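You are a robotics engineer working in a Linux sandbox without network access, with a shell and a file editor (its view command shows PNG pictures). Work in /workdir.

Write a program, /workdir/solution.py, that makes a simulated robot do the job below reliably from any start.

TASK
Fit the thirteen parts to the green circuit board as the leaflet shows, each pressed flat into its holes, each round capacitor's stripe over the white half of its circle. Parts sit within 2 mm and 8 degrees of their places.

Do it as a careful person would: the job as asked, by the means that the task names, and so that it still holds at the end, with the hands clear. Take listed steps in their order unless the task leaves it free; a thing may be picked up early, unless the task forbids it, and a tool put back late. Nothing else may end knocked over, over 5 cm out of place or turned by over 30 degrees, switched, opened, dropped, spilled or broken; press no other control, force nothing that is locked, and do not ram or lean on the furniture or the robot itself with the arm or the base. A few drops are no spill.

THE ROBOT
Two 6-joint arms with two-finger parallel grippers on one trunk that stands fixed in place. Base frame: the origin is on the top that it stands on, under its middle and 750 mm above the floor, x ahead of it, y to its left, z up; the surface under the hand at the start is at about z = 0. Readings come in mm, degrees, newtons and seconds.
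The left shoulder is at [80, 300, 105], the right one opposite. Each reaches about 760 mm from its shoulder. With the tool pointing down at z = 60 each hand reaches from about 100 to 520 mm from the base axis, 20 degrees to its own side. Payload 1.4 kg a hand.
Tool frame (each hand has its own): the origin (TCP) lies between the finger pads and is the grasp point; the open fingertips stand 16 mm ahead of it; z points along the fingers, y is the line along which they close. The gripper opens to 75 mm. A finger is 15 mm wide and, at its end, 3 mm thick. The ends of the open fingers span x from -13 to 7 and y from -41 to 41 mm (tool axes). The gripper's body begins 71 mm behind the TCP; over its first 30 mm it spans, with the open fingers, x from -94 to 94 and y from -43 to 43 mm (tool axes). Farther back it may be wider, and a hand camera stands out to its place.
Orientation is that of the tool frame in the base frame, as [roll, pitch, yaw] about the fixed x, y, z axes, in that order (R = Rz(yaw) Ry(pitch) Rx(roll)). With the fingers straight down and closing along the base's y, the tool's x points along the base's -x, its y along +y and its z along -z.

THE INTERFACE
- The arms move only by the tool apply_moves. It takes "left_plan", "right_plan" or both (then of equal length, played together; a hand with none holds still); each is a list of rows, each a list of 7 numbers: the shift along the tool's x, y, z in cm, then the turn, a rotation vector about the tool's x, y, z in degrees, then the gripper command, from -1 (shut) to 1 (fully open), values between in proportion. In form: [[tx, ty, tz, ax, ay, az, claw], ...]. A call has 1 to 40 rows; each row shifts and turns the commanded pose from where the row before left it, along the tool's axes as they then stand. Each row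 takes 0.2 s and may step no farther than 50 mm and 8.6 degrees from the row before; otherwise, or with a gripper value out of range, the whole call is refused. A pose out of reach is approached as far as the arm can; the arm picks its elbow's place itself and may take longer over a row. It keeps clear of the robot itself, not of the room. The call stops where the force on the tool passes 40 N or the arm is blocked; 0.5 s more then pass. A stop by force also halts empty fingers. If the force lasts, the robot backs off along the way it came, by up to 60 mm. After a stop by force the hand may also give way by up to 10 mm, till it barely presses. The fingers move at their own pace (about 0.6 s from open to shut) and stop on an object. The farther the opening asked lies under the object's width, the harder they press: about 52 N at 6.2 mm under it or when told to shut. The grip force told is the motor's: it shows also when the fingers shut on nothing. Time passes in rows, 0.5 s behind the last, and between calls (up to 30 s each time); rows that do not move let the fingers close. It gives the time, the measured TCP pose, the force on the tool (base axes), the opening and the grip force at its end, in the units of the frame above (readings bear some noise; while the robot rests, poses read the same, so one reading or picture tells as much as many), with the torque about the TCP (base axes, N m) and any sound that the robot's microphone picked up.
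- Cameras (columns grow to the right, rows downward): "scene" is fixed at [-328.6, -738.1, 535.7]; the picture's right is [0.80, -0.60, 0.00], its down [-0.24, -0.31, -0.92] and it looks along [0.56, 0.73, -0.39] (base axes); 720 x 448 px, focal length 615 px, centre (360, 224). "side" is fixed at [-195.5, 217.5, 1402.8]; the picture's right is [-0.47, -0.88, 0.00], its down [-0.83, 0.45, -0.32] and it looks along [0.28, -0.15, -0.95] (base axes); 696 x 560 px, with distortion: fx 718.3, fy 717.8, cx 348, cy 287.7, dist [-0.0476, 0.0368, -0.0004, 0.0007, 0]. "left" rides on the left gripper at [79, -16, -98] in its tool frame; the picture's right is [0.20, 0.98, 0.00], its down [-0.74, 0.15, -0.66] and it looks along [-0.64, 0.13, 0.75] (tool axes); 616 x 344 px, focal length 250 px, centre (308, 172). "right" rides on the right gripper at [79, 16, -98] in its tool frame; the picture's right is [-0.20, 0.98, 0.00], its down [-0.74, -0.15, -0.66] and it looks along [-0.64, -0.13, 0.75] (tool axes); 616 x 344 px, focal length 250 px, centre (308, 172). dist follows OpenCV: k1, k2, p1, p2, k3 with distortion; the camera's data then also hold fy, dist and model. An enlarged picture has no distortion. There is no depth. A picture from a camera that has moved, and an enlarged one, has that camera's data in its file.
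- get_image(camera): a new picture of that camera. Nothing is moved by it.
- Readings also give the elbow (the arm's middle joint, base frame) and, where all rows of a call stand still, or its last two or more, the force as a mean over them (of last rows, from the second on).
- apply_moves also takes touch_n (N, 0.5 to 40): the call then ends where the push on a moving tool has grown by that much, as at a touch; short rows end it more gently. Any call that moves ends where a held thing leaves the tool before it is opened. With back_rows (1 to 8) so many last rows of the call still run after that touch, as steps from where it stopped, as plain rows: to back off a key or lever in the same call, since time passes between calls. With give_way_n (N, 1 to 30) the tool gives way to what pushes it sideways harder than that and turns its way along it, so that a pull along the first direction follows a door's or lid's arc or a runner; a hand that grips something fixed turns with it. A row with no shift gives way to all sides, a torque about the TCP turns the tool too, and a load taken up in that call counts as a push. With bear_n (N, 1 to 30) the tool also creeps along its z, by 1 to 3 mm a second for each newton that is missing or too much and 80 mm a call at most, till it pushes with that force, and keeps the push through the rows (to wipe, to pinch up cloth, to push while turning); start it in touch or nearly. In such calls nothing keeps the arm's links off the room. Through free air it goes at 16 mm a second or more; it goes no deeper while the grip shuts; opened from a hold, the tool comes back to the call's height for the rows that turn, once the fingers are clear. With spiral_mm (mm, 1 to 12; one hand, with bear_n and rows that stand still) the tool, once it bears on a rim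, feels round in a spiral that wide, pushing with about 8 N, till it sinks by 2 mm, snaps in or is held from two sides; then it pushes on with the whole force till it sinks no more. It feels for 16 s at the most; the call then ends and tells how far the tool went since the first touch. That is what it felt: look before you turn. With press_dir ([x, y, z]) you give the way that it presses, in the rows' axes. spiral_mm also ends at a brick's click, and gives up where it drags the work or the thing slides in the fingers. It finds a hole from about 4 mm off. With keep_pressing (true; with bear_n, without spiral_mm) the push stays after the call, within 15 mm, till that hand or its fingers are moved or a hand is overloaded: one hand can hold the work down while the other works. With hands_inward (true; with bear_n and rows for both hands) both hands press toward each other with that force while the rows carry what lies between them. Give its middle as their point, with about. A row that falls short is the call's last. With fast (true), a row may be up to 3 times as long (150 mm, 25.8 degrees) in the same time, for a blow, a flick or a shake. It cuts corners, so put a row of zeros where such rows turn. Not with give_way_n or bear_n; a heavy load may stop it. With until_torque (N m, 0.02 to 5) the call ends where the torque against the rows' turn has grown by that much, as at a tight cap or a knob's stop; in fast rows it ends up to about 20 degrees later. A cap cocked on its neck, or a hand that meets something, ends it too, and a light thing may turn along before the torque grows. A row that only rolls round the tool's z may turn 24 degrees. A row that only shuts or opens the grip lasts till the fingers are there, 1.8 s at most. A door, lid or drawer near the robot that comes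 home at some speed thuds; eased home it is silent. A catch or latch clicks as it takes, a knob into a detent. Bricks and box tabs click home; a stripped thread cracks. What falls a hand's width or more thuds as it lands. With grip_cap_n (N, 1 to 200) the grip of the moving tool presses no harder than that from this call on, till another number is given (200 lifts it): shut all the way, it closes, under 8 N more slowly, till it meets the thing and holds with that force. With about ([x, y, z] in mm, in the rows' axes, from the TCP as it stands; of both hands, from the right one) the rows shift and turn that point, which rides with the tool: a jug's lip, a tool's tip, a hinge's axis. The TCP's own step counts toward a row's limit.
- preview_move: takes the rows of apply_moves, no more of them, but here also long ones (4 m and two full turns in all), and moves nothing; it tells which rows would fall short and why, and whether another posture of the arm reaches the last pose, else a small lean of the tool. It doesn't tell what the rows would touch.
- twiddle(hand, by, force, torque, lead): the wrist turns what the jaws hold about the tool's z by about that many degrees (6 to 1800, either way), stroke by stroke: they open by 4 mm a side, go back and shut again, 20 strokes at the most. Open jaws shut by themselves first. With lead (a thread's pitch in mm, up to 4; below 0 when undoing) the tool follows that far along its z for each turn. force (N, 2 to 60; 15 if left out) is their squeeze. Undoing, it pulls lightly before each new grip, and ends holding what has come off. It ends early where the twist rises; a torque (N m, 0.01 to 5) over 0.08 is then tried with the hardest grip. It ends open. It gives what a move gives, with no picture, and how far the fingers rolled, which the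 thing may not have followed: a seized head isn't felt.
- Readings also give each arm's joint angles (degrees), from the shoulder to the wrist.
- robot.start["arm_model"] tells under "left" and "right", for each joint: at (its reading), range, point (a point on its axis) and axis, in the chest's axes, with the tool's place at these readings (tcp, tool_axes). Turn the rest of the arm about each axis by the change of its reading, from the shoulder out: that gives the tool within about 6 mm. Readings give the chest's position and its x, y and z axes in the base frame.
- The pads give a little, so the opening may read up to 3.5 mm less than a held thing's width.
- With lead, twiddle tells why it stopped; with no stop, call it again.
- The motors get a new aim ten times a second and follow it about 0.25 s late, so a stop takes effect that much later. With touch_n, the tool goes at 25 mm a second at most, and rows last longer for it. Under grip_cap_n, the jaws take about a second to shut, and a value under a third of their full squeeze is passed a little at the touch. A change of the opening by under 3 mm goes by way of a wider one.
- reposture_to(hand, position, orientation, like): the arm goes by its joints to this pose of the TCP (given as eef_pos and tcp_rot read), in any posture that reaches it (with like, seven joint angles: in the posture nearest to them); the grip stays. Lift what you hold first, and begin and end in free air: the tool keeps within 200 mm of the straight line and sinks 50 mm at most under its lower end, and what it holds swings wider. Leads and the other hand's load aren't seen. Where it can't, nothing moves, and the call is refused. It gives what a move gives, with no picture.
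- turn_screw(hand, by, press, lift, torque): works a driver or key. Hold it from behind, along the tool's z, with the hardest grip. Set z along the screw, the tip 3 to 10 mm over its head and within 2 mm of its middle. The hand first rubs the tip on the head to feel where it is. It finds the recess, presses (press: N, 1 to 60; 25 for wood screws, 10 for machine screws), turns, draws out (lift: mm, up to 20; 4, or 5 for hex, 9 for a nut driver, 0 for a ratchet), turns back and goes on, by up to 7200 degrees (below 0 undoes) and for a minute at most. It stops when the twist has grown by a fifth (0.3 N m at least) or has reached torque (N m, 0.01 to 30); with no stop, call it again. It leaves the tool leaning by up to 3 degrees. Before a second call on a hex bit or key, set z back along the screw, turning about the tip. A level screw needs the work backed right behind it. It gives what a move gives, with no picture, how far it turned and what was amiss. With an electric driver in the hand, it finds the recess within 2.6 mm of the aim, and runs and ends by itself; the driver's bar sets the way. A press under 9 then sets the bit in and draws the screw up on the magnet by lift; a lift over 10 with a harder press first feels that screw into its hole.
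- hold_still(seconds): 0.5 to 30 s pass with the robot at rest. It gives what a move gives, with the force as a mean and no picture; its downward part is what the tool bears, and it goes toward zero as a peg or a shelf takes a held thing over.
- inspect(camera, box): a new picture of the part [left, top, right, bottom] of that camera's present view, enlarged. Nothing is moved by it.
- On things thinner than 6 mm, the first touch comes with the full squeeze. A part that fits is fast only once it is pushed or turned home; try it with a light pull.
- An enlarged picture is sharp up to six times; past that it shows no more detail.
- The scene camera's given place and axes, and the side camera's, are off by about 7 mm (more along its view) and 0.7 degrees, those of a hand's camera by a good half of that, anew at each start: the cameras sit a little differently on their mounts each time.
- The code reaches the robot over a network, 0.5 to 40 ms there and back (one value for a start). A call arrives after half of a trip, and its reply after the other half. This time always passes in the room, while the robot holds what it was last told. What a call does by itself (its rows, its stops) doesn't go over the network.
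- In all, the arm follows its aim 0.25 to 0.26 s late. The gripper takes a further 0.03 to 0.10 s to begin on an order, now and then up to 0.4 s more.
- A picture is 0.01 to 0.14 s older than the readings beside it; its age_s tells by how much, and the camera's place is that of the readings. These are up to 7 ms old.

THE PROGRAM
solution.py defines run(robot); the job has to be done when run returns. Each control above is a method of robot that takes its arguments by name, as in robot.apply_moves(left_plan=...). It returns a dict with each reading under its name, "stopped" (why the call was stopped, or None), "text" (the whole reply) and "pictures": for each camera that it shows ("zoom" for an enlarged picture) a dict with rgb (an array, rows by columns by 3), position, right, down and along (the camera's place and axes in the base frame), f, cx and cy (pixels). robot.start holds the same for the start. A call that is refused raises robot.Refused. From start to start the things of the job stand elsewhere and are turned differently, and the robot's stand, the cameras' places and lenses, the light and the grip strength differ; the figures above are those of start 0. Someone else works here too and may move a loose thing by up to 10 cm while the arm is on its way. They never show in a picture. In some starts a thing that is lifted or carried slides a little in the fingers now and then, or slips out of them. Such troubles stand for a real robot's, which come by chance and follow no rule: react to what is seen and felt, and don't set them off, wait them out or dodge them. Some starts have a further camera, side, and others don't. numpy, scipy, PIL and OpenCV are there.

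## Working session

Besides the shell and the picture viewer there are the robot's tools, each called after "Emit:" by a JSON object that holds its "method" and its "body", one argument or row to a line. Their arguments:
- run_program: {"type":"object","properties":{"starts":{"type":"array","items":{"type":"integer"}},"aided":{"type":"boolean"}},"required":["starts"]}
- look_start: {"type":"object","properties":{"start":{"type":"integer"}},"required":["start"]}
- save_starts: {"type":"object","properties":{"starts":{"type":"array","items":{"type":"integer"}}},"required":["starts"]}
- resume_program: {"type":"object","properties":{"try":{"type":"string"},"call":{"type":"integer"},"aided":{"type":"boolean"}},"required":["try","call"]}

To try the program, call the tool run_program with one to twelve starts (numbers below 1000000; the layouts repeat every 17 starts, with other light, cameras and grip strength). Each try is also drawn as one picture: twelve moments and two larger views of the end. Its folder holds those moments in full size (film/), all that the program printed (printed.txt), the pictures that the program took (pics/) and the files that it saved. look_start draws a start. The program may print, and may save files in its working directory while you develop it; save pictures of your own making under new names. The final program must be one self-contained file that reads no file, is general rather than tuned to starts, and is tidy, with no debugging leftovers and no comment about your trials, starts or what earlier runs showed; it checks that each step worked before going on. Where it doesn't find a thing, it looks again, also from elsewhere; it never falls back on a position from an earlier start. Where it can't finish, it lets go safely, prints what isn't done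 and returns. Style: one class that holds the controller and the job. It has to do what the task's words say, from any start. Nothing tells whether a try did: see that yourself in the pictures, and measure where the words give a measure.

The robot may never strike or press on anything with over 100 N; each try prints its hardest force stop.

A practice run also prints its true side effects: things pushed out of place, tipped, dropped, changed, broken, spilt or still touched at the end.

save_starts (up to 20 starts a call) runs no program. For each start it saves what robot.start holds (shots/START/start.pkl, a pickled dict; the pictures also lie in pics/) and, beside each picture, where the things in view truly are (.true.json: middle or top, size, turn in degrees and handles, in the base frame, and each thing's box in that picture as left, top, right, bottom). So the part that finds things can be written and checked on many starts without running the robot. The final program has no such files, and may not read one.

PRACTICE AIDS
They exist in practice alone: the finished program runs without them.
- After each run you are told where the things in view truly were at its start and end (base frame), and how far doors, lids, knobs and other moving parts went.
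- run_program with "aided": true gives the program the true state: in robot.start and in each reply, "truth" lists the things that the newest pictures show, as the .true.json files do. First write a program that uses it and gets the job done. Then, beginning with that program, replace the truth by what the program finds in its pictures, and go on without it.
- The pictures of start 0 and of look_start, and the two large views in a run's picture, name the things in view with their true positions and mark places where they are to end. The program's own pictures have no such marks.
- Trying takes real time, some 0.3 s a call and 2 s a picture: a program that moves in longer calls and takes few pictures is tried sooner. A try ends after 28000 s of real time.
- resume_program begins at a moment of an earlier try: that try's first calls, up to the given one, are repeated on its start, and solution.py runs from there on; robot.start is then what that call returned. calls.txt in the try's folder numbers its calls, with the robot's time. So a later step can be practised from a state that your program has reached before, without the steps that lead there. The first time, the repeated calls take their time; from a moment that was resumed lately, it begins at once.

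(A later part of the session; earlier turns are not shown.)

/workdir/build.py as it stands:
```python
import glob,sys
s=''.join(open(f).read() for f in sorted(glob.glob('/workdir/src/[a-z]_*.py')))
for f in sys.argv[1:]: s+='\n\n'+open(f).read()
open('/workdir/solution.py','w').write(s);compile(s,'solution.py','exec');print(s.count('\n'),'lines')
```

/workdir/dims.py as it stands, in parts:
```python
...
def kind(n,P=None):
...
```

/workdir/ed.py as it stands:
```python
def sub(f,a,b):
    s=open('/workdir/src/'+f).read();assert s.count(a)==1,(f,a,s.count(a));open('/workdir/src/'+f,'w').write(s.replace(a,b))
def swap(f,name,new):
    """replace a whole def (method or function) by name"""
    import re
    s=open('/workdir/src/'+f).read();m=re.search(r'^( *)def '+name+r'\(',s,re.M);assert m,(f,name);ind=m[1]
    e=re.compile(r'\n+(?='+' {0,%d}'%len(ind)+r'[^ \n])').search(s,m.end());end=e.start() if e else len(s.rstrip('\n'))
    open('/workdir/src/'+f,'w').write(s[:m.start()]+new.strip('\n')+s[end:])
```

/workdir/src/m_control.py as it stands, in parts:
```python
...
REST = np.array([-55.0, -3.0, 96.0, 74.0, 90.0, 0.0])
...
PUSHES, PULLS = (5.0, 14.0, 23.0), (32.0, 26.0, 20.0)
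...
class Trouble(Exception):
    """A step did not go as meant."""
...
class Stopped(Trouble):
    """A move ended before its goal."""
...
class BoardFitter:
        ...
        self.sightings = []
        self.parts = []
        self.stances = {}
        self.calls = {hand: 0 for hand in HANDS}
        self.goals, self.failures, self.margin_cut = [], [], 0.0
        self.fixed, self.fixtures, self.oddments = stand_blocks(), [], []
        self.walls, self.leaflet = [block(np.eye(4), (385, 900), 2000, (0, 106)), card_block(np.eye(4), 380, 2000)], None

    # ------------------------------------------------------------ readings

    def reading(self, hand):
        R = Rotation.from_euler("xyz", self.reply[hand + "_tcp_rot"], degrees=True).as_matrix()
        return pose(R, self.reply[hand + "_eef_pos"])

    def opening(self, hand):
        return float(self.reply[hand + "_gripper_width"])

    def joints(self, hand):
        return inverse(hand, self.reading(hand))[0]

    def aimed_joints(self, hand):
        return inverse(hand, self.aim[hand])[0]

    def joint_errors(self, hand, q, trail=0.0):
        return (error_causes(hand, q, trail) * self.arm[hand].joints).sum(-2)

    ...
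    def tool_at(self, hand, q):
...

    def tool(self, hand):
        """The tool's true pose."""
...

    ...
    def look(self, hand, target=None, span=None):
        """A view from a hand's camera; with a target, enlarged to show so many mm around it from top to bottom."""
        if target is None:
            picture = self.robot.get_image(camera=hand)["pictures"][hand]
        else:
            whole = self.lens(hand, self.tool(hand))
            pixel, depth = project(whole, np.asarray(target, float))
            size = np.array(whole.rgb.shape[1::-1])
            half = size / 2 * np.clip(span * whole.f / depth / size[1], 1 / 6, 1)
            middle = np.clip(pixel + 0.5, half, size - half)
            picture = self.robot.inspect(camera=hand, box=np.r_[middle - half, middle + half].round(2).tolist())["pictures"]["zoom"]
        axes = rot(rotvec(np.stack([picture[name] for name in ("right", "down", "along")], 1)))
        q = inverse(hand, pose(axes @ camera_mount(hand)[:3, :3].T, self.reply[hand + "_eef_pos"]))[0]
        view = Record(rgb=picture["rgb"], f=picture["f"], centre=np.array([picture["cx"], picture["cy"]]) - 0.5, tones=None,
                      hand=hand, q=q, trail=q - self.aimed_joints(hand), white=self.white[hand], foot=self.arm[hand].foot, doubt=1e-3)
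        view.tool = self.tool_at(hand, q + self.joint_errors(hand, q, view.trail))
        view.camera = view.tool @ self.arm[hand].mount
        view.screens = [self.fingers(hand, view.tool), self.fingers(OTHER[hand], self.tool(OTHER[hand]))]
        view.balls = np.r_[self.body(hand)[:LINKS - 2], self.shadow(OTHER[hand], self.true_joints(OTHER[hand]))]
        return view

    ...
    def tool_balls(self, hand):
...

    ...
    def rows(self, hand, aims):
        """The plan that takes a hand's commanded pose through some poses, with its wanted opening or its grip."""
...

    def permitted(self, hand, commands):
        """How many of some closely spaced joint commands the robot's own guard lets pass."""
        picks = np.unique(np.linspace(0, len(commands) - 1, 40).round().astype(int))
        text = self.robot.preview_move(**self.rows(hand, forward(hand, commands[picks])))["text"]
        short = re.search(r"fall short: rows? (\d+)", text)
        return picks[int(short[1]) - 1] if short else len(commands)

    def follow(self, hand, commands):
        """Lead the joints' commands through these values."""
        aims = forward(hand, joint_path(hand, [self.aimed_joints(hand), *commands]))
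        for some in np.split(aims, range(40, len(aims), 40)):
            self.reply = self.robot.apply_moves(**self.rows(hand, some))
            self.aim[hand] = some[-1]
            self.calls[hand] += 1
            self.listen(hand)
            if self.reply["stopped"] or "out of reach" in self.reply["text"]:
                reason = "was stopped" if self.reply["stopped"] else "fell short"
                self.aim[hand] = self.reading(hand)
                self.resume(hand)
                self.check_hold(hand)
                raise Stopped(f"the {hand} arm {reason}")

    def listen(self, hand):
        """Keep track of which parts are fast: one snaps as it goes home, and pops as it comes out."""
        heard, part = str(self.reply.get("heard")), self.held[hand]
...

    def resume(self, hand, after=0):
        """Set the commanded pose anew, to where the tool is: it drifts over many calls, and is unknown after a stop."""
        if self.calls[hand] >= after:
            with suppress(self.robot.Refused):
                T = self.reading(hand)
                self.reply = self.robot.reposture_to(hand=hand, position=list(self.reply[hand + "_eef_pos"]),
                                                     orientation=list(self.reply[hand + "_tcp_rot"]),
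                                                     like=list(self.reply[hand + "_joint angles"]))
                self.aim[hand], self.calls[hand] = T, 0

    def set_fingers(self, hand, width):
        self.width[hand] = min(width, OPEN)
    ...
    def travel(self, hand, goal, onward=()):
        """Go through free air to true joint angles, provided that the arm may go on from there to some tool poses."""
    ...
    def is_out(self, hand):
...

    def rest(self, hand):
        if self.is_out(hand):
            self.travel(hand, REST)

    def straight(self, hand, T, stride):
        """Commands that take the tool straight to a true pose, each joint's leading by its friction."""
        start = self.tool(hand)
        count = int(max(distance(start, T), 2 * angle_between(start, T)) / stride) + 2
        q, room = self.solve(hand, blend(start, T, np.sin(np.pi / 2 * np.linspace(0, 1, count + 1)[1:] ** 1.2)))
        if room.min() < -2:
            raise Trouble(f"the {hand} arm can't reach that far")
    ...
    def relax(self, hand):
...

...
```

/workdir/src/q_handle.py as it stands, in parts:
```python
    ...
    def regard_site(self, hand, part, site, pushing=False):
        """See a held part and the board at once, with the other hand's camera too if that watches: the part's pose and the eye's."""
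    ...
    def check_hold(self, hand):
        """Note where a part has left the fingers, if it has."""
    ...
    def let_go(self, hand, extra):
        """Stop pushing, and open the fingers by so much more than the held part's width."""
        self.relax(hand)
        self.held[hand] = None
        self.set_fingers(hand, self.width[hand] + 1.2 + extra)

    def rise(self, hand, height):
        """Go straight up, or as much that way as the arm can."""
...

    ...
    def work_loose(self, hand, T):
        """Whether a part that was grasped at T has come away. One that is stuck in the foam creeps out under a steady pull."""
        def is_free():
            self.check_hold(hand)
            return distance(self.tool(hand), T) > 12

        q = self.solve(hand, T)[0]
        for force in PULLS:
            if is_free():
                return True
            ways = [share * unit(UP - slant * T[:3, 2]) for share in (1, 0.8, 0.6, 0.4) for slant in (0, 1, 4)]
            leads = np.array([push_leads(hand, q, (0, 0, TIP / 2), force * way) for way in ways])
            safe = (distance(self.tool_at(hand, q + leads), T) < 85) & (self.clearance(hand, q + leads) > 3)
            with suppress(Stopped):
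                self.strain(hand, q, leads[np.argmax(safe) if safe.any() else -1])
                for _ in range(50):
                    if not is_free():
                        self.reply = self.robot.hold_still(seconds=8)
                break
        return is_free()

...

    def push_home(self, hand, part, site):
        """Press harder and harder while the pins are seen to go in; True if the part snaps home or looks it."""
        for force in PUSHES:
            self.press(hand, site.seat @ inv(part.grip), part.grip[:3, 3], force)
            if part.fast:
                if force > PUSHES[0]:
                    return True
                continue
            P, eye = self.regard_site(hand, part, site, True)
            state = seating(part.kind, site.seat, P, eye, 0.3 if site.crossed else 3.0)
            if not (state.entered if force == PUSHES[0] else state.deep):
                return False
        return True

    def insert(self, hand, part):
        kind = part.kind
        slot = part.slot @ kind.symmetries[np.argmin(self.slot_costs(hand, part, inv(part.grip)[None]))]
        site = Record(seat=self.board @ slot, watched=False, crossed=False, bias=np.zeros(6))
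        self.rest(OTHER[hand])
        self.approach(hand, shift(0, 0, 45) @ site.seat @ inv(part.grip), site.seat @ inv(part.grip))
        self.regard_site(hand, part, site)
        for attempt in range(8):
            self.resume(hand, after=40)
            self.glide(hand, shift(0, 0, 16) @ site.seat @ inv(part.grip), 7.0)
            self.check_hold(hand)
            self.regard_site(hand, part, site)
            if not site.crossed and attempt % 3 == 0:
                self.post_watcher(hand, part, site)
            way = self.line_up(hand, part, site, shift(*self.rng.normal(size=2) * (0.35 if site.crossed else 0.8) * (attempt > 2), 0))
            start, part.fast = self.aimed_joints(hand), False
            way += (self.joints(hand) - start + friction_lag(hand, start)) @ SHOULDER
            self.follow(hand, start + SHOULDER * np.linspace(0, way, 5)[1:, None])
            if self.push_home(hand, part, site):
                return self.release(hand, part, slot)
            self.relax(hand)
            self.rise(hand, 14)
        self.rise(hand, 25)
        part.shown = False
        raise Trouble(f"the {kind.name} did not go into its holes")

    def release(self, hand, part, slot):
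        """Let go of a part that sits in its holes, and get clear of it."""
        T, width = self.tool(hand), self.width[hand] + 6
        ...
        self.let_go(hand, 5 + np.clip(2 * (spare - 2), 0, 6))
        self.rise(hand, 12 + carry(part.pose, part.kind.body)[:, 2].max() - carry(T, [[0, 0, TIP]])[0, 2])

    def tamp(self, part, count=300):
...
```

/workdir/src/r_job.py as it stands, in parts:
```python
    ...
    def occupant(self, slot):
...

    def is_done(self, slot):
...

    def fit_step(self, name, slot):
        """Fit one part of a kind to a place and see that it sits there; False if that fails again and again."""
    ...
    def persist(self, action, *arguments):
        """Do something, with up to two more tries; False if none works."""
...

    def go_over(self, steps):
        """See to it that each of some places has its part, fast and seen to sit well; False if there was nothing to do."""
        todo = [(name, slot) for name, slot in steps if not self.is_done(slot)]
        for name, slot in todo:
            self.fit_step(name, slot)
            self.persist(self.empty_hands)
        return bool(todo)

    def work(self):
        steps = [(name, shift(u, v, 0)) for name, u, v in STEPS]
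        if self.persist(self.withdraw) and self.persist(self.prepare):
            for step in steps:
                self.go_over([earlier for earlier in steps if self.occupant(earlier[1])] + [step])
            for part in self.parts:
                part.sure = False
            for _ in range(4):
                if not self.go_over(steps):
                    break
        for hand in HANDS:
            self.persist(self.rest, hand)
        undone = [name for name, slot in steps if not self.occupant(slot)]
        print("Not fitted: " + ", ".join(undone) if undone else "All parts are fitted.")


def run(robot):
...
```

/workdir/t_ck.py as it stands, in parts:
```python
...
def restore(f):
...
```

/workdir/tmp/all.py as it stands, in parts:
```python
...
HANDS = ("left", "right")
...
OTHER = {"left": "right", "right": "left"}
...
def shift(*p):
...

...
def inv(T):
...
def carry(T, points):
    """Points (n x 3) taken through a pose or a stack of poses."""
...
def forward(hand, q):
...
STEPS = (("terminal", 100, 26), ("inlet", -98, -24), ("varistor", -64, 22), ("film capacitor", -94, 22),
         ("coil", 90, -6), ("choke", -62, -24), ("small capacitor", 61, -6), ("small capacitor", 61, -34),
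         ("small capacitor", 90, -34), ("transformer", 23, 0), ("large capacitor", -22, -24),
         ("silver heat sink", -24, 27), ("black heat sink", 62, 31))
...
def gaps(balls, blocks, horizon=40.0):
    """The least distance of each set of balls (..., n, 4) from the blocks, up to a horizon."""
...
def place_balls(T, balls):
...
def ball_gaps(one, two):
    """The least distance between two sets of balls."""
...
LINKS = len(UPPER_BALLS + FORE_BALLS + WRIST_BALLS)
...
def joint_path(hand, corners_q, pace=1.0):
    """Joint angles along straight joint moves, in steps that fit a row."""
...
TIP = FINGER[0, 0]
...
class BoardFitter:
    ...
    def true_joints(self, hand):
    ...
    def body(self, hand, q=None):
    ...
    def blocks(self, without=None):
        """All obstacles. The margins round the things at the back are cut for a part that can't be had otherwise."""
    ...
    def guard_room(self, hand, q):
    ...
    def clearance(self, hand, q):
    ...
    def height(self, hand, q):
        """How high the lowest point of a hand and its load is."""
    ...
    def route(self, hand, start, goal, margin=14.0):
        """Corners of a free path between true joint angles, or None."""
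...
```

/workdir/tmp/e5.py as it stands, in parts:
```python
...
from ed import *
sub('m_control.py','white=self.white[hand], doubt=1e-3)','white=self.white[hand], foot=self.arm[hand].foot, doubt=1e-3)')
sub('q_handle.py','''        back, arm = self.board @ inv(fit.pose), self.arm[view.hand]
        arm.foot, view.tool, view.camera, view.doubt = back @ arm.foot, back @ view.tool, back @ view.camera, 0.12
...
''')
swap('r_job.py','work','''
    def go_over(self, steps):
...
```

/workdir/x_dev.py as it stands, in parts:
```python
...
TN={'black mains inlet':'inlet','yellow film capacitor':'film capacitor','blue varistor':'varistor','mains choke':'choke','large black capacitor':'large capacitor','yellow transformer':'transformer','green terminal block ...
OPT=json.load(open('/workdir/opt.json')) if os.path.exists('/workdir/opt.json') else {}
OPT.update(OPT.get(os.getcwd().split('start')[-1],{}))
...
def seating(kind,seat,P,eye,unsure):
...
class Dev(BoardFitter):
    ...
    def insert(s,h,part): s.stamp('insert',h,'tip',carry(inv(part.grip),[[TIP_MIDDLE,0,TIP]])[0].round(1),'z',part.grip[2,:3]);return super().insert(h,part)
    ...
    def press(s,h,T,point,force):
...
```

```bash
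cd /workdir && cat > tmp/e1.py <<'EOF'
import sys; sys.path.insert(0,'/workdir')
from ed import *
f='m_control.py'
sub(f,'''    # ------------------------------------------------------------ readings

''','''    # ------------------------------------------------------------ readings

    def call(self, control, **arguments):
        """Use one of the robot's controls."""
        try:
            return getattr(self.robot, control)(**arguments)
        except self.robot.Refused as refusal:
            raise Trouble(f"{control} was refused: {refusal}") from None

''')
sub(f,'self.robot.get_image(camera=hand)','self.call("get_image", camera=hand)')
sub(f,'self.robot.inspect(camera=hand, box=np.r_[middle - half, middle + half].round(2).tolist())["pictures"]["zoom"]','self.call("inspect", camera=hand, box=np.r_[middle - half, middle + half].round(2).tolist())["pictures"]["zoom"]')
sub(f,'self.robot.preview_move(**self.rows','self.call("preview_move", **self.rows')
sub('q_handle.py','self.robot.hold_still(seconds=8)','self.call("hold_still", seconds=8)')
swap(f,'follow','''
    def follow(self, hand, commands):
        """Lead the joints' commands through these values."""
        path = joint_path(hand, [self.aimed_joints(hand), *commands])
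        for some in np.split(path, range(40, len(path), 40)):
            start, aims = self.joints(hand), forward(hand, some)
            self.reply = self.call("apply_moves", **self.rows(hand, aims))
            self.aim[hand] = aims[-1]
            self.calls[hand] += 1
            self.listen(hand, [start, *some])
            if self.reply["stopped"] or "out of reach" in self.reply["text"]:
                reason = "was stopped" if self.reply["stopped"] else "fell short"
                self.aim[hand] = self.reading(hand)
                self.resume(hand)
                self.check_hold(hand)
                raise Stopped(f"the {hand} arm {reason}")
''')
swap(f,'listen','''
    def listen(self, hand, path):
        """Keep track of which parts are fast as an arm's joints go along a path: one snaps as it goes home, and pops as it comes out."""
        heard, part = str(self.reply.get("heard")), self.held[hand]
        if "snap" in heard and part:
            part.fast = True
        if "pop" in heard:
            q = joint_path(hand, [path[0], *path], 0.3)
            swept = place_balls(self.tool_at(hand, q + self.joint_errors(hand, q)), self.tool_balls(hand)).reshape(-1, 4)
            fitted = [other for other in self.parts if other.fitted]
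            near = [other for other in fitted if gaps(swept, [other.block]) < 12] + [part] * bool(part)
            for suspect in near or fitted:
                suspect.fast = suspect.sure = False
''')
swap(f,'resume','''
    def resume(self, hand, after=0):
        """Set the commanded pose anew, to where the tool is: it drifts over many calls, and is unknown after a stop."""
        if self.calls[hand] >= after:
            with suppress(Trouble):
                T, q = self.reading(hand), self.joints(hand)
                self.reply = self.call("reposture_to", hand=hand, position=list(self.reply[hand + "_eef_pos"]),
                                       orientation=list(self.reply[hand + "_tcp_rot"]), like=list(self.reply[hand + "_joint angles"]))
                self.aim[hand], self.calls[hand] = T, 0
                self.listen(hand, [q])
''')
swap(f,'rest','''
    def rest(self, hand):
        """Bring an arm to its rest; if it finds no way, the other one makes room."""
        if self.is_out(hand):
            try:
                self.travel(hand, REST)
            except NoWay:
                for each in filter(self.is_out, (OTHER[hand], hand)):
                    self.travel(each, REST)
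''')
f='q_handle.py'
sub(f,'''            self.relax(hand)
            self.rise(hand, 14)
''','''            self.rise(hand, 14)
''')
swap(f,'push_home','''
    def push_home(self, hand, part, site):
        """Press harder and harder while the pins are seen to go in, then ease off; True if the part snaps home or looks it."""
        for force in PUSHES:
            self.press(hand, site.seat @ inv(part.grip), part.grip[:3, 3], force)
            if part.fast and force > PUSHES[0]:
                break
            if not part.fast:
                P, eye = self.regard_site(hand, part, site, True)
                state = seating(part.kind, site.seat, P, eye, 0.3 if site.crossed else 3.0)
                if not (state.entered if force == PUSHES[0] else state.deep):
                    self.relax(hand)
                    if not part.fast:
                        return False
        return True
''')
sub(f,'''        self.rise(hand, 12 + carry(part.pose, part.kind.body)[:, 2].max() - carry(T, [[0, 0, TIP]])[0, 2])
''','''        level = 18 + max(carry(other.pose, other.kind.body)[:, 2].max() for other in self.parts if other.fitted)
        for _ in range(3):
            lack = level - carry(self.tool(hand), [[0, 0, TIP]])[0, 2]
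            if lack > 5:
                self.rise(hand, lack)
''')
f='r_job.py'
swap(f,'go_over','''
    def go_over(self, steps):
        """See to it that each of some places has its part, fast and seen to sit well; False if there was nothing left to try."""
        todo = [step for step in steps if step.setbacks < 2 and not self.is_done(step.slot)]
        for step in todo:
            step.setbacks += not self.fit_step(step.name, step.slot)
            self.persist(self.empty_hands)
        return bool(todo)
''')
swap(f,'work','''
    def work(self):
        steps = [Record(name=name, slot=shift(u, v, 0), setbacks=0) for name, u, v in STEPS]
        if self.persist(self.withdraw) and self.persist(self.prepare):
            for step in steps:
                self.go_over([earlier for earlier in steps if self.occupant(earlier.slot)] + [step])
            for part in self.parts:
                part.sure = False
            for _ in range(6):
                if not self.go_over(steps):
                    break
        for hand in HANDS:
            self.persist(self.rest, hand)
        undone = [step.name for step in steps if not self.is_done(step.slot)]
        print("Not fitted: " + ", ".join(undone) if undone else "All parts are fitted.")
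''')
EOF
python3 tmp/e1.py && python3 build.py x_dev.py && cat t_pl3.py | head -30 && grep -n "def restore" -A14 *.py | head -40
```

```text
3086 lines
from t_sv7 import *
import time
def ready(run,s):
    _,L,m=remap(run,s)
    fs=sorted(glob.glob(f'runs/{run}_start{s}/v/ck*.pkl'));c=restore(fs[1])
    for p in c.parts:m.small&=~footprint(p.kind,p.pose,m.cells,6)
    c.leaflet=L[0];c.walls=L;c.chart=m
    for h in HANDS:put(c,h,REST)
    if s==82:
        k=c.kinds['varistor'];P=shift(437,59,0)@turn(0,0,-84)@k.rests[np.argmin(np.abs(k.rests[:,2,0]-1))];P[:2,3]+=(437,59)-carry(P,[k.centre])[0][:2];c.take_in(Record(kind=k,quality=1,pose=P));c.oddments=[]
    return c
if __name__=='__main__':
  for a in sys.argv[1:]:
    run,s=a.split(':');s=int(s);c=ready(run,s);print('==',s,s%17,'board',c.board[:3,3],'leaflet y',c.leaflet.pose[1,3].round(),len(c.parts))
    for p in c.parts:
        p.slot=next(shift(u,v,0) for n,u,v in STEPS if n==p.kind.name);t=time.time();r=c.plan_pick(p,p.pose)
        if not r or r.cost>=19:
            d=None if r and r.cost<24 else c.plan_drag(p)
            print('  ',p.kind.name,carry(p.pose,[p.kind.centre])[0].round(),'uv',carry(inv(c.board)@p.pose,[p.kind.centre])[0].round()[:2],p.pose[2,:3],r and (r.hand,round(float(r.cost),1)),'drag',d and (d.hand,round(float(d.cost),1),d.step.round()),flush=True)
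t_ck.py:3:def restore(f):
t_ck.py-4-    d=pickle.load(open(f,'rb'));c=fake();d.pop('n');d.pop('start_pictures');vars(c).update(d)
t_ck.py-5-    c.parts=[Record(**{**p,'kind':c.kinds[p['kind']]}) for p in d['parts']];c.held={h:None if i is None else c.parts[i] for h,i in d['held'].items()};c.fixed=stand_blocks();c.fixtures=fixture_blocks(c.board);return c
t_ck.py-6-if __name__=='__main__':
t_ck.py-7-  import time
t_ck.py-8-  for s in map(int,sys.argv[2:]):
t_ck.py-9-    fs=sorted(glob.glob(f'runs/{sys.argv[1]}_start{s}/v/ck*.pkl'))
t_ck.py-10-    if len(fs)<2:continue
t_ck.py-11-    c=restore(fs[1]);print('==',s,'board',c.board[:3,3])
t_ck.py-12-    for h in HANDS:put(c,h,REST)
t_ck.py-13-    for p in c.parts:
t_ck.py-14-        p.slot=next(shift(u,v,0) for n,u,v in STEPS if n==p.kind.name);t=time.time();r=c.plan_pick(p,p.pose)
t_ck.py-15-        if not r or r.cost>9:print('  ',p.kind.name,carry(p.pose,[p.kind.centre])[0].round(),'board uv',carry(inv(c.board)@p.pose,[p.kind.centre])[0].round(),p.pose[2,:3],r and (r.hand,round(r.cost,1)))
```

```bash
cd /workdir && python3 - <<'EOF'
from ed import *
sub('q_handle.py','''Press harder and harder while the pins are seen to go in, then ease off; True if the part snaps home or looks it.''','''Press harder and harder while the pins are seen to go in; True if the part snaps home or looks it.''')
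EOF
python3 build.py x_dev.py; cat > t_rs.py <<'EOF'
from t_hd import *
c=restore('runs/034_start235/v/ck1348.pkl')
for h in HANDS:print(h,c.true_joints(h),c.tool(h)[:3,3],'clear %.1f'%c.clearance(h,c.true_joints(h)),'height %.0f'%c.height(h,c.true_joints(h)),c.guard_room(h,c.true_joints(h)))
for h in HANDS:print(h,[c.route(h,c.true_joints(h),REST) is not None for _ in range(5)])
put(c,'right',REST)
print([c.route('left',c.true_joints('left'),REST) is not None for _ in range(8)])
q=c.true_joints('left');b=c.body('left',q)
print('parts',gaps(b[3:],c.blocks()),'itself',ball_gaps(b[:3],b[LINKS:])+10,'other',ball_gaps(b,c.body('right')))
EOF
export OMP_NUM_THREADS=1; python3 t_rs.py
```

```text
3086 lines
left [ 91.23  32.58  91.11  76.05 153.61 -93.61] [219.23 -68.97 141.85] clear 25.1 height 63 46.444163768639655
right [ 36.4   11.03 103.44  66.91  86.96 -53.87] [ 301.55 -152.03   82.24] clear 10.1 height 63 155.63159850171235
left [True, True, False, False, False]
right [True, True, True, True, True]
[True, True, True, True, True, True, True, True]
parts 29.081161 itself 183.01254 other 99.190186
```

```bash
cd /workdir && echo '{"troubles":16,"step_limit":1200,"limit":4500,"only":["terminal","inlet"]}' > opt.json
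```

```text
(no output)
```

Emit:
{"method": "run_program", "body": {
  "starts": [204],
  "aided": true
}}

```text
start 204: the program ran to its end; ended at 692 s after 534 calls; force stops 0; side effects: none; picture: runs/035_start204/film.png
truly, at the start (base frame, mm): black mains inlet middle [102.0, 91.0, 8.0], turned -80.0 degrees; yellow film capacitor middle [99.0, 155.0, 5.0], turned -158.0 degrees; blue varistor middle [369.0, -25.0, 4.0], turned -114.0 degrees; mains choke middle [331.0, 337.0, 14.0], turned -103.0 degrees; large black capacitor middle [173.0, 55.0, 18.0], turned -27.0 degrees; silver heat sink middle [112.0, 9.0, 7.0], turned 173.0 degrees; yellow transformer middle [338.0, 73.0, 21.0], turned 179.0 degrees; black heat sink middle [177.0, -85.0, 7.0], turned 135.0 degrees; green terminal block middle [201.0, -139.0, 8.0], turned 62.0 degrees; copper rod coil middle [345.0, -215.0, 7.0], turned -133.0 degrees; small green capacitor middle [374.0, -186.0, 6.0], turned -131.0 degrees; small green capacitor middle [412.0, -289.0, 6.0], turned 53.0 degrees; small green capacitor middle [421.0, -360.0, 6.0], turned 65.0 degrees; small spares box middle [445.0, 299.0, 51.0], turned -91.0 degrees; small spares box middle [448.0, 235.0, 51.0], turned -90.0 degrees; small spares box middle [451.0, 363.0, 51.0], turned -92.0 degrees
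truly, at the end (base frame, mm): black mains inlet middle [251.0, 28.0, 27.0], turned -90.0 degrees; yellow film capacitor middle [99.0, 155.0, 5.0], turned -158.0 degrees; blue varistor middle [369.0, -25.0, 4.0], turned -114.0 degrees; mains choke middle [331.0, 337.0, 14.0], turned -103.0 degrees; large black capacitor middle [173.0, 55.0, 18.0], turned -27.0 degrees; silver heat sink middle [112.0, 9.0, 7.0], turned 173.0 degrees; yellow transformer middle [338.0, 73.0, 21.0], turned 179.0 degrees; black heat sink middle [163.0, 2.0, 7.0], turned 165.0 degrees; green terminal block middle [301.0, -170.0, 27.0], turned -90.0 degrees; copper rod coil middle [345.0, -215.0, 7.0], turned -133.0 degrees; small green capacitor middle [374.0, -186.0, 6.0], turned -131.0 degrees; small green capacitor middle [412.0, -289.0, 6.0], turned 53.0 degrees; small green capacitor middle [421.0, -360.0, 6.0], turned 65.0 degrees; yellow-label adapter lead middle [249.0, -581.0, 4.0]; yellow-label wall adapter middle [346.0, -554.0, 13.0], turned -94.0 degrees; yellow-ring barrel plug middle [352.0, -613.0, 6.0], turned -94.0 degrees
Not fitted: varistor, film capacitor, coil, choke, small capacitor, small capacitor, small capacitor, transformer, large capacitor, silver heat sink, black heat sink
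```

```bash
cd /workdir && ls runs | tail -3 && grep -v "?? call" runs/035_start204/log.txt | grep -v " fit \[" | grep -v examine | cut -c1-170 | tail -60
```

```text
034_start236
034_start237
035_start204
[384 470s cpu 51] pick
  trail call 389 right [ 0.87 -2.46 -2.76  3.57  2.63  1.66] q [ 71.81  19.93 113.43  77.96 104.4  -82.05]
       land [  7.72   2.39 -16.96   1.21   2.09   0.77] room -1 F [-3.5, 8.7, 15.0]
  TROUBLE Blocked the right fingers did not get to their place @ ['advance', 'take', 'take', 'pick', 'pick', 'dock', 'dock']
[391 482s cpu 51] survey [ 202.87 -138.85    8.55]
[412 514s cpu 52] scanned 5
[412 514s cpu 52] surveyed, lacking [] oddments 3
   plan right cost 11.7 at [ 203. -139.    9.] up [-0.47 -0.13  0.88] tip [0.  4.  7.1] lean 33 open 19
[412 514s cpu 53] pick
  trail call 417 right [ 1.11 -2.06 -3.18  3.79  2.32  1.62] q [ 72.12  20.35 112.96  78.18 103.89 -82.17]
       land [  5.6    1.32 -17.55   1.01   1.93   0.41] room 1 F [-4.9, 10.3, 16.7]
  TROUBLE Blocked the right fingers did not get to their place @ ['advance', 'take', 'take', 'pick', 'pick', 'dock', 'dock']
[420 526s cpu 53] survey [ 202.16 -138.31    8.23]
[439 568s cpu 54] scanned 5
[439 568s cpu 54] surveyed, lacking [] oddments 3
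   plan right cost 15.6 at [ 202. -138.    8.] up [-0.47 -0.13  0.88] tip [0.  4.  6.5] lean 29 open 19
[439 568s cpu 55] pick
       land [-0.05 -0.62 -0.99  0.28  0.39 -0.23] room -4 F [0.2, 1.0, 3.9]
     grasp opening 10.8 of 12.0 force 52
[447 582s cpu 55] insert right tip [-0.9  3.3  7.4] z [ 0.03  0.03 -1.  ]
    lookouts 70 [0.6  0.6  0.59]
     across depth -2.52 side 0.07 turn [-0.52 -0.1  -0.17]
     across depth 0.36 side 0.19 turn [-0.05  0.35  0.37]
    line_up calls 6 miss 0.47 way 3.9 bias [-0.14  0.02  0.04  0.06 -0.15 -0.07]
  !! call 464 heard snap
    press 5.0 kin [-0.26 -0.   -0.03] [0.19 0.15 0.42] F [-0.3, -1.4, 5.8]
  trail call 465 right [-0.01 -2.81 -2.03  4.   -1.69 -0.42] q [ 23.71  14.3  107.65  59.58  89.79  22.7 ]
    press 14.0 kin [-1.17 -0.31  0.16] [0.09 0.29 0.43] F [-0.4, -0.4, 15.8]
[468 609s cpu 56] measure
     #477 board right [-0.14  0.64 -1.03  0.08 -0.31  0.27] sup 0.71 len 550 dist 259
   MEASURED terminal [ 0.03  0.02 -0.45 -0.13  1.59  0.53]
[477 622s cpu 56] done terminal
[477 622s cpu 56] ========= inlet
   plan left cost 0.3 at [104.  91.  10.] up [0.34 0.   0.94] tip [-0. -2.  5.] lean 20 open 30
[477 622s cpu 57] pick
       land [-0.51  0.51  0.81 -0.07  0.08 -0.01] room -4 F [-0.6, -1.2, 1.5]
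     grasp opening 15.0 of 16.0 force 52
[487 636s cpu 57] insert left tip [-0.2 -2.1  4.4] z [-0.01 -0.01 -1.  ]
     #493 board left [-1.34 -0.85 -0.49 -0.17  0.22 -0.15] sup 0.87 len 697 dist 193
    lookouts 70 [0.7  0.69 0.69]
     across depth -0.27 side 0.07 turn [ 0.16 -0.13 -0.4 ]
     across depth 0.29 side 0.14 turn [ 0.33 -0.38 -0.69]
    line_up calls 6 miss 0.44 way 4.9 bias [-0.13 -0.09 -0.03 -0.12 -0.18  0.04]
  !! call 505 heard snap
    press 5.0 kin [0.56 0.14 0.31] [-0.05  0.08  0.02] F [-0.2, 0.0, 3.5]
  trail call 506 left [-0.06 -3.33 -2.34  2.83 -2.9  -0.12] q [48.98 22.1  97.22 61.39 89.17 49.38]
    press 14.0 kin [0.28 0.18 0.49] [-0.07  0.11  0.01] F [-0.3, -0.8, 14.2]
[509 661s cpu 58] measure
   MEASURED inlet [-0.04 -0.05 -0.16 -0.22 -0.07 -0.09]
[518 673s cpu 58] done inlet
[518 673s cpu 58] ========= terminal
[518 673s cpu 58] measure
     #523 board right [ 0.69  0.64 -1.28  0.25 -0.24  0.06] sup 0.74 len 521 dist 273
   MEASURED terminal [-0.08  0.06 -0.55 -0.07  1.59  0.29]
[526 682s cpu 59] done terminal
[526 682s cpu 59] ========= inlet
[526 682s cpu 59] measure
   MEASURED inlet [ 0.05 -0.02 -0.06  0.12 -0.77 -0.19]
[532 687s cpu 59] done inlet
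[534 692s cpu 59] end rss 214
```

```bash
cd /workdir && sed -n 60,200p src/a_geom.py && cat src/b_shapes.py
```

```text
def untwist(T):
    return np.concatenate([T[..., :3, 3], rotvec(T)], -1)


def inv(T):
    R = np.swapaxes(T[..., :3, :3], -1, -2)
    return pose(R, -(R @ T[..., :3, 3:])[..., 0])


def carry(T, points):
    """Points (n x 3) taken through a pose or a stack of poses."""
    return np.asarray(points, float) @ np.swapaxes(T[..., :3, :3], -1, -2) + T[..., None, :3, 3]


def angle_between(A, B):
    trace = np.einsum("...ij,...ij->...", A[..., :3, :3], B[..., :3, :3])
    return np.degrees(np.arccos(np.clip((trace - 1) / 2, -1, 1)))


def distance(A, B):
    return np.linalg.norm(A[..., :3, 3] - B[..., :3, 3], axis=-1)


def blend(A, B, t):
    """Poses on the straight way from A to B at the fractions t."""
    t = np.asarray(t, float)[:, None]
    return pose(A[:3, :3] @ rot(t * rotvec(inv(A) @ B)), A[:3, 3] + t * (B[:3, 3] - A[:3, 3]))


def batches(rows, size):
    return np.array_split(rows, len(rows) // size + 1)


def wrap(degrees):
    return (degrees + 180.0) % 360.0 - 180.0


# ---------------------------------------------------------------- the arms

BASE_X, BASE_Y, SHOULDER_X, SHOULDER_Z = 60.0, 300.0, 20.0, 105.0
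UPPER_ARM, FOREARM, WRIST = 264.0, (245.0, 60.0), 74.0
WRIST_TO_TCP = np.array([44.0, 0.0, 166.3])
JOINT_LOW = np.array([-148.0, -88.0, 2.0, -88.0, 2.0, -118.0])
JOINT_HIGH = np.array([173.0, 118.0, 175.0, 88.0, 178.0, 118.0])
JOINT_COLUMNS = [0, 1, 3, 4, 5, 6]
TOOL_AXES = np.array([[0.0, 0.0, 1.0], [0.0, 1.0, 0.0], [-1.0, 0.0, 0.0]])
TOOL_DOWN = np.diag([-1.0, 1.0, -1.0])
STIFFNESS = np.array([1.3, 1.3, 1.3, 0.17, 0.17, 0.17])


def axis_rot(axis, degrees):
    a = np.radians(degrees)
    c, s = np.cos(a), np.sin(a)
    i, j = (axis + 1) % 3, (axis + 2) % 3
    R = np.zeros(np.shape(a) + (3, 3))
    R[..., axis, axis], R[..., i, i], R[..., j, j], R[..., j, i], R[..., i, j] = 1.0, c, c, s, -s
    return R


def chain(hand, q):
    """Tool pose, a point on each joint's axis, and the axes, at the joint angles q."""
    q = np.asarray(q, float)
    s = SIDE[hand]
    R0 = axis_rot(2, -s * q[..., 0])
    R1 = R0 @ axis_rot(1, q[..., 1])
    R2 = R0 @ axis_rot(1, q[..., 1] + q[..., 2] - 90)
    R3 = R0 @ axis_rot(1, q[..., 1] + q[..., 2] + q[..., 3] - 90)
    R4 = R3 @ axis_rot(2, s * (q[..., 4] - 90))
    R5 = R4 @ axis_rot(0, -s * q[..., 5]) @ TOOL_AXES
    base = np.broadcast_to([BASE_X, s * BASE_Y, SHOULDER_Z], R0.shape[:-1])
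    shoulder = base + SHOULDER_X * R0[..., 0]
    elbow = shoulder + UPPER_ARM * R1[..., 2]
    pitch = elbow + FOREARM[0] * R2[..., 0] + FOREARM[1] * R2[..., 2]
    wrist = pitch + WRIST * R3[..., 0]
    points = np.stack([base, shoulder, elbow, pitch, wrist, wrist], -2)
    axes = np.stack([-s * R0[..., 2], R0[..., 1], R0[..., 1], R0[..., 1], s * R3[..., 2], -s * R4[..., 0]], -2)
    return pose(R5, wrist + R5 @ WRIST_TO_TCP), points, axes


def forward(hand, q):
    return chain(hand, q)[0]


def inverse(hand, T):
    """Joint angles of tool poses, and how far these lie inside the joints' ranges (below 0: outside)."""
    s = SIDE[hand]
    R = T[..., :3, :3]
    wrist = T[..., :3, 3] - R @ WRIST_TO_TCP - [BASE_X, s * BASE_Y, SHOULDER_Z]
    yaw = np.degrees(np.arctan2(wrist[..., 1], wrist[..., 0]))
    local = axis_rot(2, -yaw) @ R @ TOOL_AXES.T
    swing = np.degrees(np.arcsin(np.clip(local[..., 1, 0], -1, 1)))
    pitch = 70 + wrap(np.degrees(np.arctan2(-local[..., 2, 0], local[..., 0, 0])) - 70)
    roll = np.degrees(np.arctan2(-local[..., 1, 2], local[..., 1, 1]))
    out = np.hypot(wrist[..., 0], wrist[..., 1]) - SHOULDER_X - WRIST * np.cos(np.radians(pitch))
    rise = wrist[..., 2] + WRIST * np.sin(np.radians(pitch))
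    fore = np.hypot(*FOREARM)
    cosine = (out ** 2 + rise ** 2 - UPPER_ARM ** 2 - fore ** 2) / (2 * UPPER_ARM * fore)
    bend = np.arccos(np.clip(cosine, -1, 1))
    lean = np.degrees(np.arctan2(out, rise) - np.arctan2(fore * np.sin(bend), UPPER_ARM + fore * np.cos(bend)))
    elbow = np.degrees(bend + np.arctan2(FOREARM[1], FOREARM[0]))
    q = np.stack([-s * yaw, lean, elbow, pitch + 90 - lean - elbow, 90 + s * swing, -s * roll], -1)
    room = np.minimum(q - JOINT_LOW, JOINT_HIGH - q).min(-1)
    return q, np.minimum(room, np.where(np.abs(cosine) < 1, np.degrees(bend) - 12, -1e3 * np.abs(cosine)))


def gravity_torque(hand, q):
    """Rough torque (N m) of the arm's own weight about each joint."""
    T, points, axes = chain(hand, q)
    grip = carry(T, [[-40, 0, -85]])[..., 0, :]
    centres = [(points[..., k, :] + points[..., k + 1, :]) / 2 for k in (1, 2, 3)] + [points[..., 5, :], grip]
    torque = np.zeros(np.shape(q))
    for last, (mass, centre) in enumerate(zip((1.2, 0.9, 0.45, 0.4, 0.6), centres), 2):
        lever = np.cross(centre[..., None, :] - points, -UP)
        torque[..., :last] += 9.81e-3 * mass * (lever * axes).sum(-1)[..., :last]
    return torque


def push_leads(hand, q, point, force):
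    """How far the soft joints' commands must lead for a point of the tool frame to push with a force."""
    T, points, axes = chain(hand, q)
    return np.cross(axes, carry(T, [point]) - points) @ force / 1000 / STIFFNESS


def camera_mount(hand):
    """The hand camera's designed pose in the tool frame."""
    s = SIDE[hand]
    right = unit([0.2030 * s, 0.9792, 0.0])
    along = unit([-0.6429, 0.1333 * s, 0.7543])
    along = unit(along - right * (along @ right))
    return pose(np.stack([right, np.cross(along, right), along], 1), [79.0, -16.0 * s, -98.0])


# ---------------------------------------------------------------- shapes

PAINTS = ("dark", "metal", "light", "yellow", "blue", "green", "cream", "copper", "red")
PIN_LENGTH, PIN_RADIUS = 4.7, 0.48


def corners(x, y, z):
    """The corners of a box; each span is a pair or a half width."""
    spans = [(-s, s) if np.isscalar(s) else s for s in (x, y, z)]
    return np.array(np.meshgrid(*spans, indexing="ij"), float).reshape(3, -1).T


def bevelled(x, y, z, bevel):
    points = corners(x, y, z)
    inward = bevel * np.sign(points.mean(0) - points)
    return np.concatenate([points + inward * keep for keep in 1 - np.eye(3)])


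def lathe(profile, at=(0, 0, 0), axis=2, sides=32):
    """The points of a round body, from (radius, height) pairs."""
    a = (np.arange(sides) + 0.5) * 2 * np.pi / sides
    rings = [np.c_[r * np.cos(a), r * np.sin(a), np.full(sides, h)] for r, h in profile]
    return np.roll(np.concatenate(rings), axis + 1, axis=1) + at


def faces_of(points):
    """The planes that bound a convex body: rows (n, d), with n . x + d below 0 inside."""
    return np.unique(ConvexHull(points).equations.round(5), axis=0)


def bundle(bodies):
    """Convex bodies, each given by its planes, packed for ray tests."""
    return Record(planes=np.concatenate(bodies).astype(np.float32), first=np.cumsum([0] + [len(b) for b in bodies[:-1]]))


def hidden(pack, points, eye, grow):
    """Which points a packed set of bodies, grown by a margin, hides from the eye."""
    if len(points) > 5000:
        return np.concatenate([hidden(pack, some, eye, grow) for some in batches(points, 4000)])
    normals, offsets = pack.planes[:, :3], pack.planes[:, 3:] - np.float32(grow)
    here = normals @ points.T.astype(np.float32) + offsets
    there = normals @ eye.astype(np.float32)[:, None] + offsets
    crossing = here / (here - there + np.float32(1e-9))
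    enter = np.where(here > 0, np.where(there > 0, 2, crossing), 0)
    leave = np.where(there > 0, crossing, 1)
    return (np.maximum.reduceat(enter, pack.first) < np.minimum.reduceat(leave, pack.first)).any(0)


def piece(points, paint, outline=1.0, crease=0.4, hides=True):
    """A convex piece of a model. Its outline and its creases count by these weights."""
    return Record(points=np.asarray(points, float), paint=paint, outline=outline, crease=crease, hides=hides)


def pins(*places):
    profile = [(0.1, -PIN_LENGTH), (PIN_RADIUS, 1.2 - PIN_LENGTH), (PIN_RADIUS, 0.0)]
    return [piece(lathe(profile, (x, y, 0), sides=8), "metal", 1.6, 0.0, False) for x, y in places]


def mark(start, end, normal):
    """A line between two paints on a model's face, as rows of its edge table."""
    count = max(1, round(np.linalg.norm(end - start) / 0.9))
    points = start + (np.arange(count)[:, None] + 0.5) / count * (end - start)
    return np.c_[points, np.tile(np.r_[unit(end - start), normal, normal, 0.0, 1.2], (count, 1))]


def build_model(pieces, marks=(), spacing=0.9):
    """Sample points on the edges and the faces of the pieces.

    An edge row holds a point, a direction, the two faces' normals, and its weights as outline and as crease.
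    A spot row holds a point, a normal, an area and a paint.
    """
    edges, spots = list(marks), []
    rng = np.random.default_rng(0)
    for p in pieces:
        hull = ConvexHull(p.points)
        normals = hull.equations[:, :3]
        one, corner = np.divmod(np.arange(hull.neighbors.size), 3)
        two = hull.neighbors.ravel()
        fold = (normals[one] * normals[two]).sum(1)
        keep = (one < two) & (fold < 0.9995)
        one, two, corner, fold = one[keep], two[keep], corner[keep], fold[keep]
        start = p.points[hull.simplices[one, (corner + 1) % 3]]
        along = p.points[hull.simplices[one, (corner + 2) % 3]] - start
        length = np.linalg.norm(along, axis=1)
        count = np.maximum(1, np.round(length / spacing)).astype(int)
        k = np.repeat(np.arange(len(count)), count)
        t = (np.arange(len(k)) - (np.cumsum(count) - count)[k] + 0.5) / count[k]
        share = np.minimum(length / count, 2 * spacing)[k] * (length[k] > 0.35)
        edges.append(np.c_[start[k] + t[:, None] * along[k], unit(along)[k], normals[one[k]], normals[two[k]],
                           share * p.outline, share * p.crease * (fold[k] < 0.85)])
        triangles = p.points[hull.simplices]
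        area = np.linalg.norm(np.cross(triangles[:, 1] - triangles[:, 0], triangles[:, 2] - triangles[:, 0]), axis=1) / 2
        count = int(np.ceil(area.sum() / 4))
        k = np.searchsorted(np.cumsum(area), (np.arange(count) + 0.5) * area.sum() / count)
        places = np.einsum("nc,ncd->nd", rng.dirichlet(np.ones(3), count), triangles[k])
        spots.append(np.c_[places, normals[k], np.full(count, area.sum() / count), np.full(count, PAINTS.index(p.paint))])
    edges, spots = np.concatenate(edges), np.concatenate(spots)
    cloud = np.concatenate([p.points for p in pieces])
    middle = (cloud.min(0) + cloud.max(0)) / 2
    return Record(edges=edges[edges[:, 12] + edges[:, 13] > 0], spots=spots, middle=middle, sketches=None, line_width=0.0, swell=1.2,
                  layers=(), radius=np.linalg.norm(cloud - middle, axis=1).max(),
                  body=bundle([faces_of(p.points) for p in pieces if p.hides]))
```

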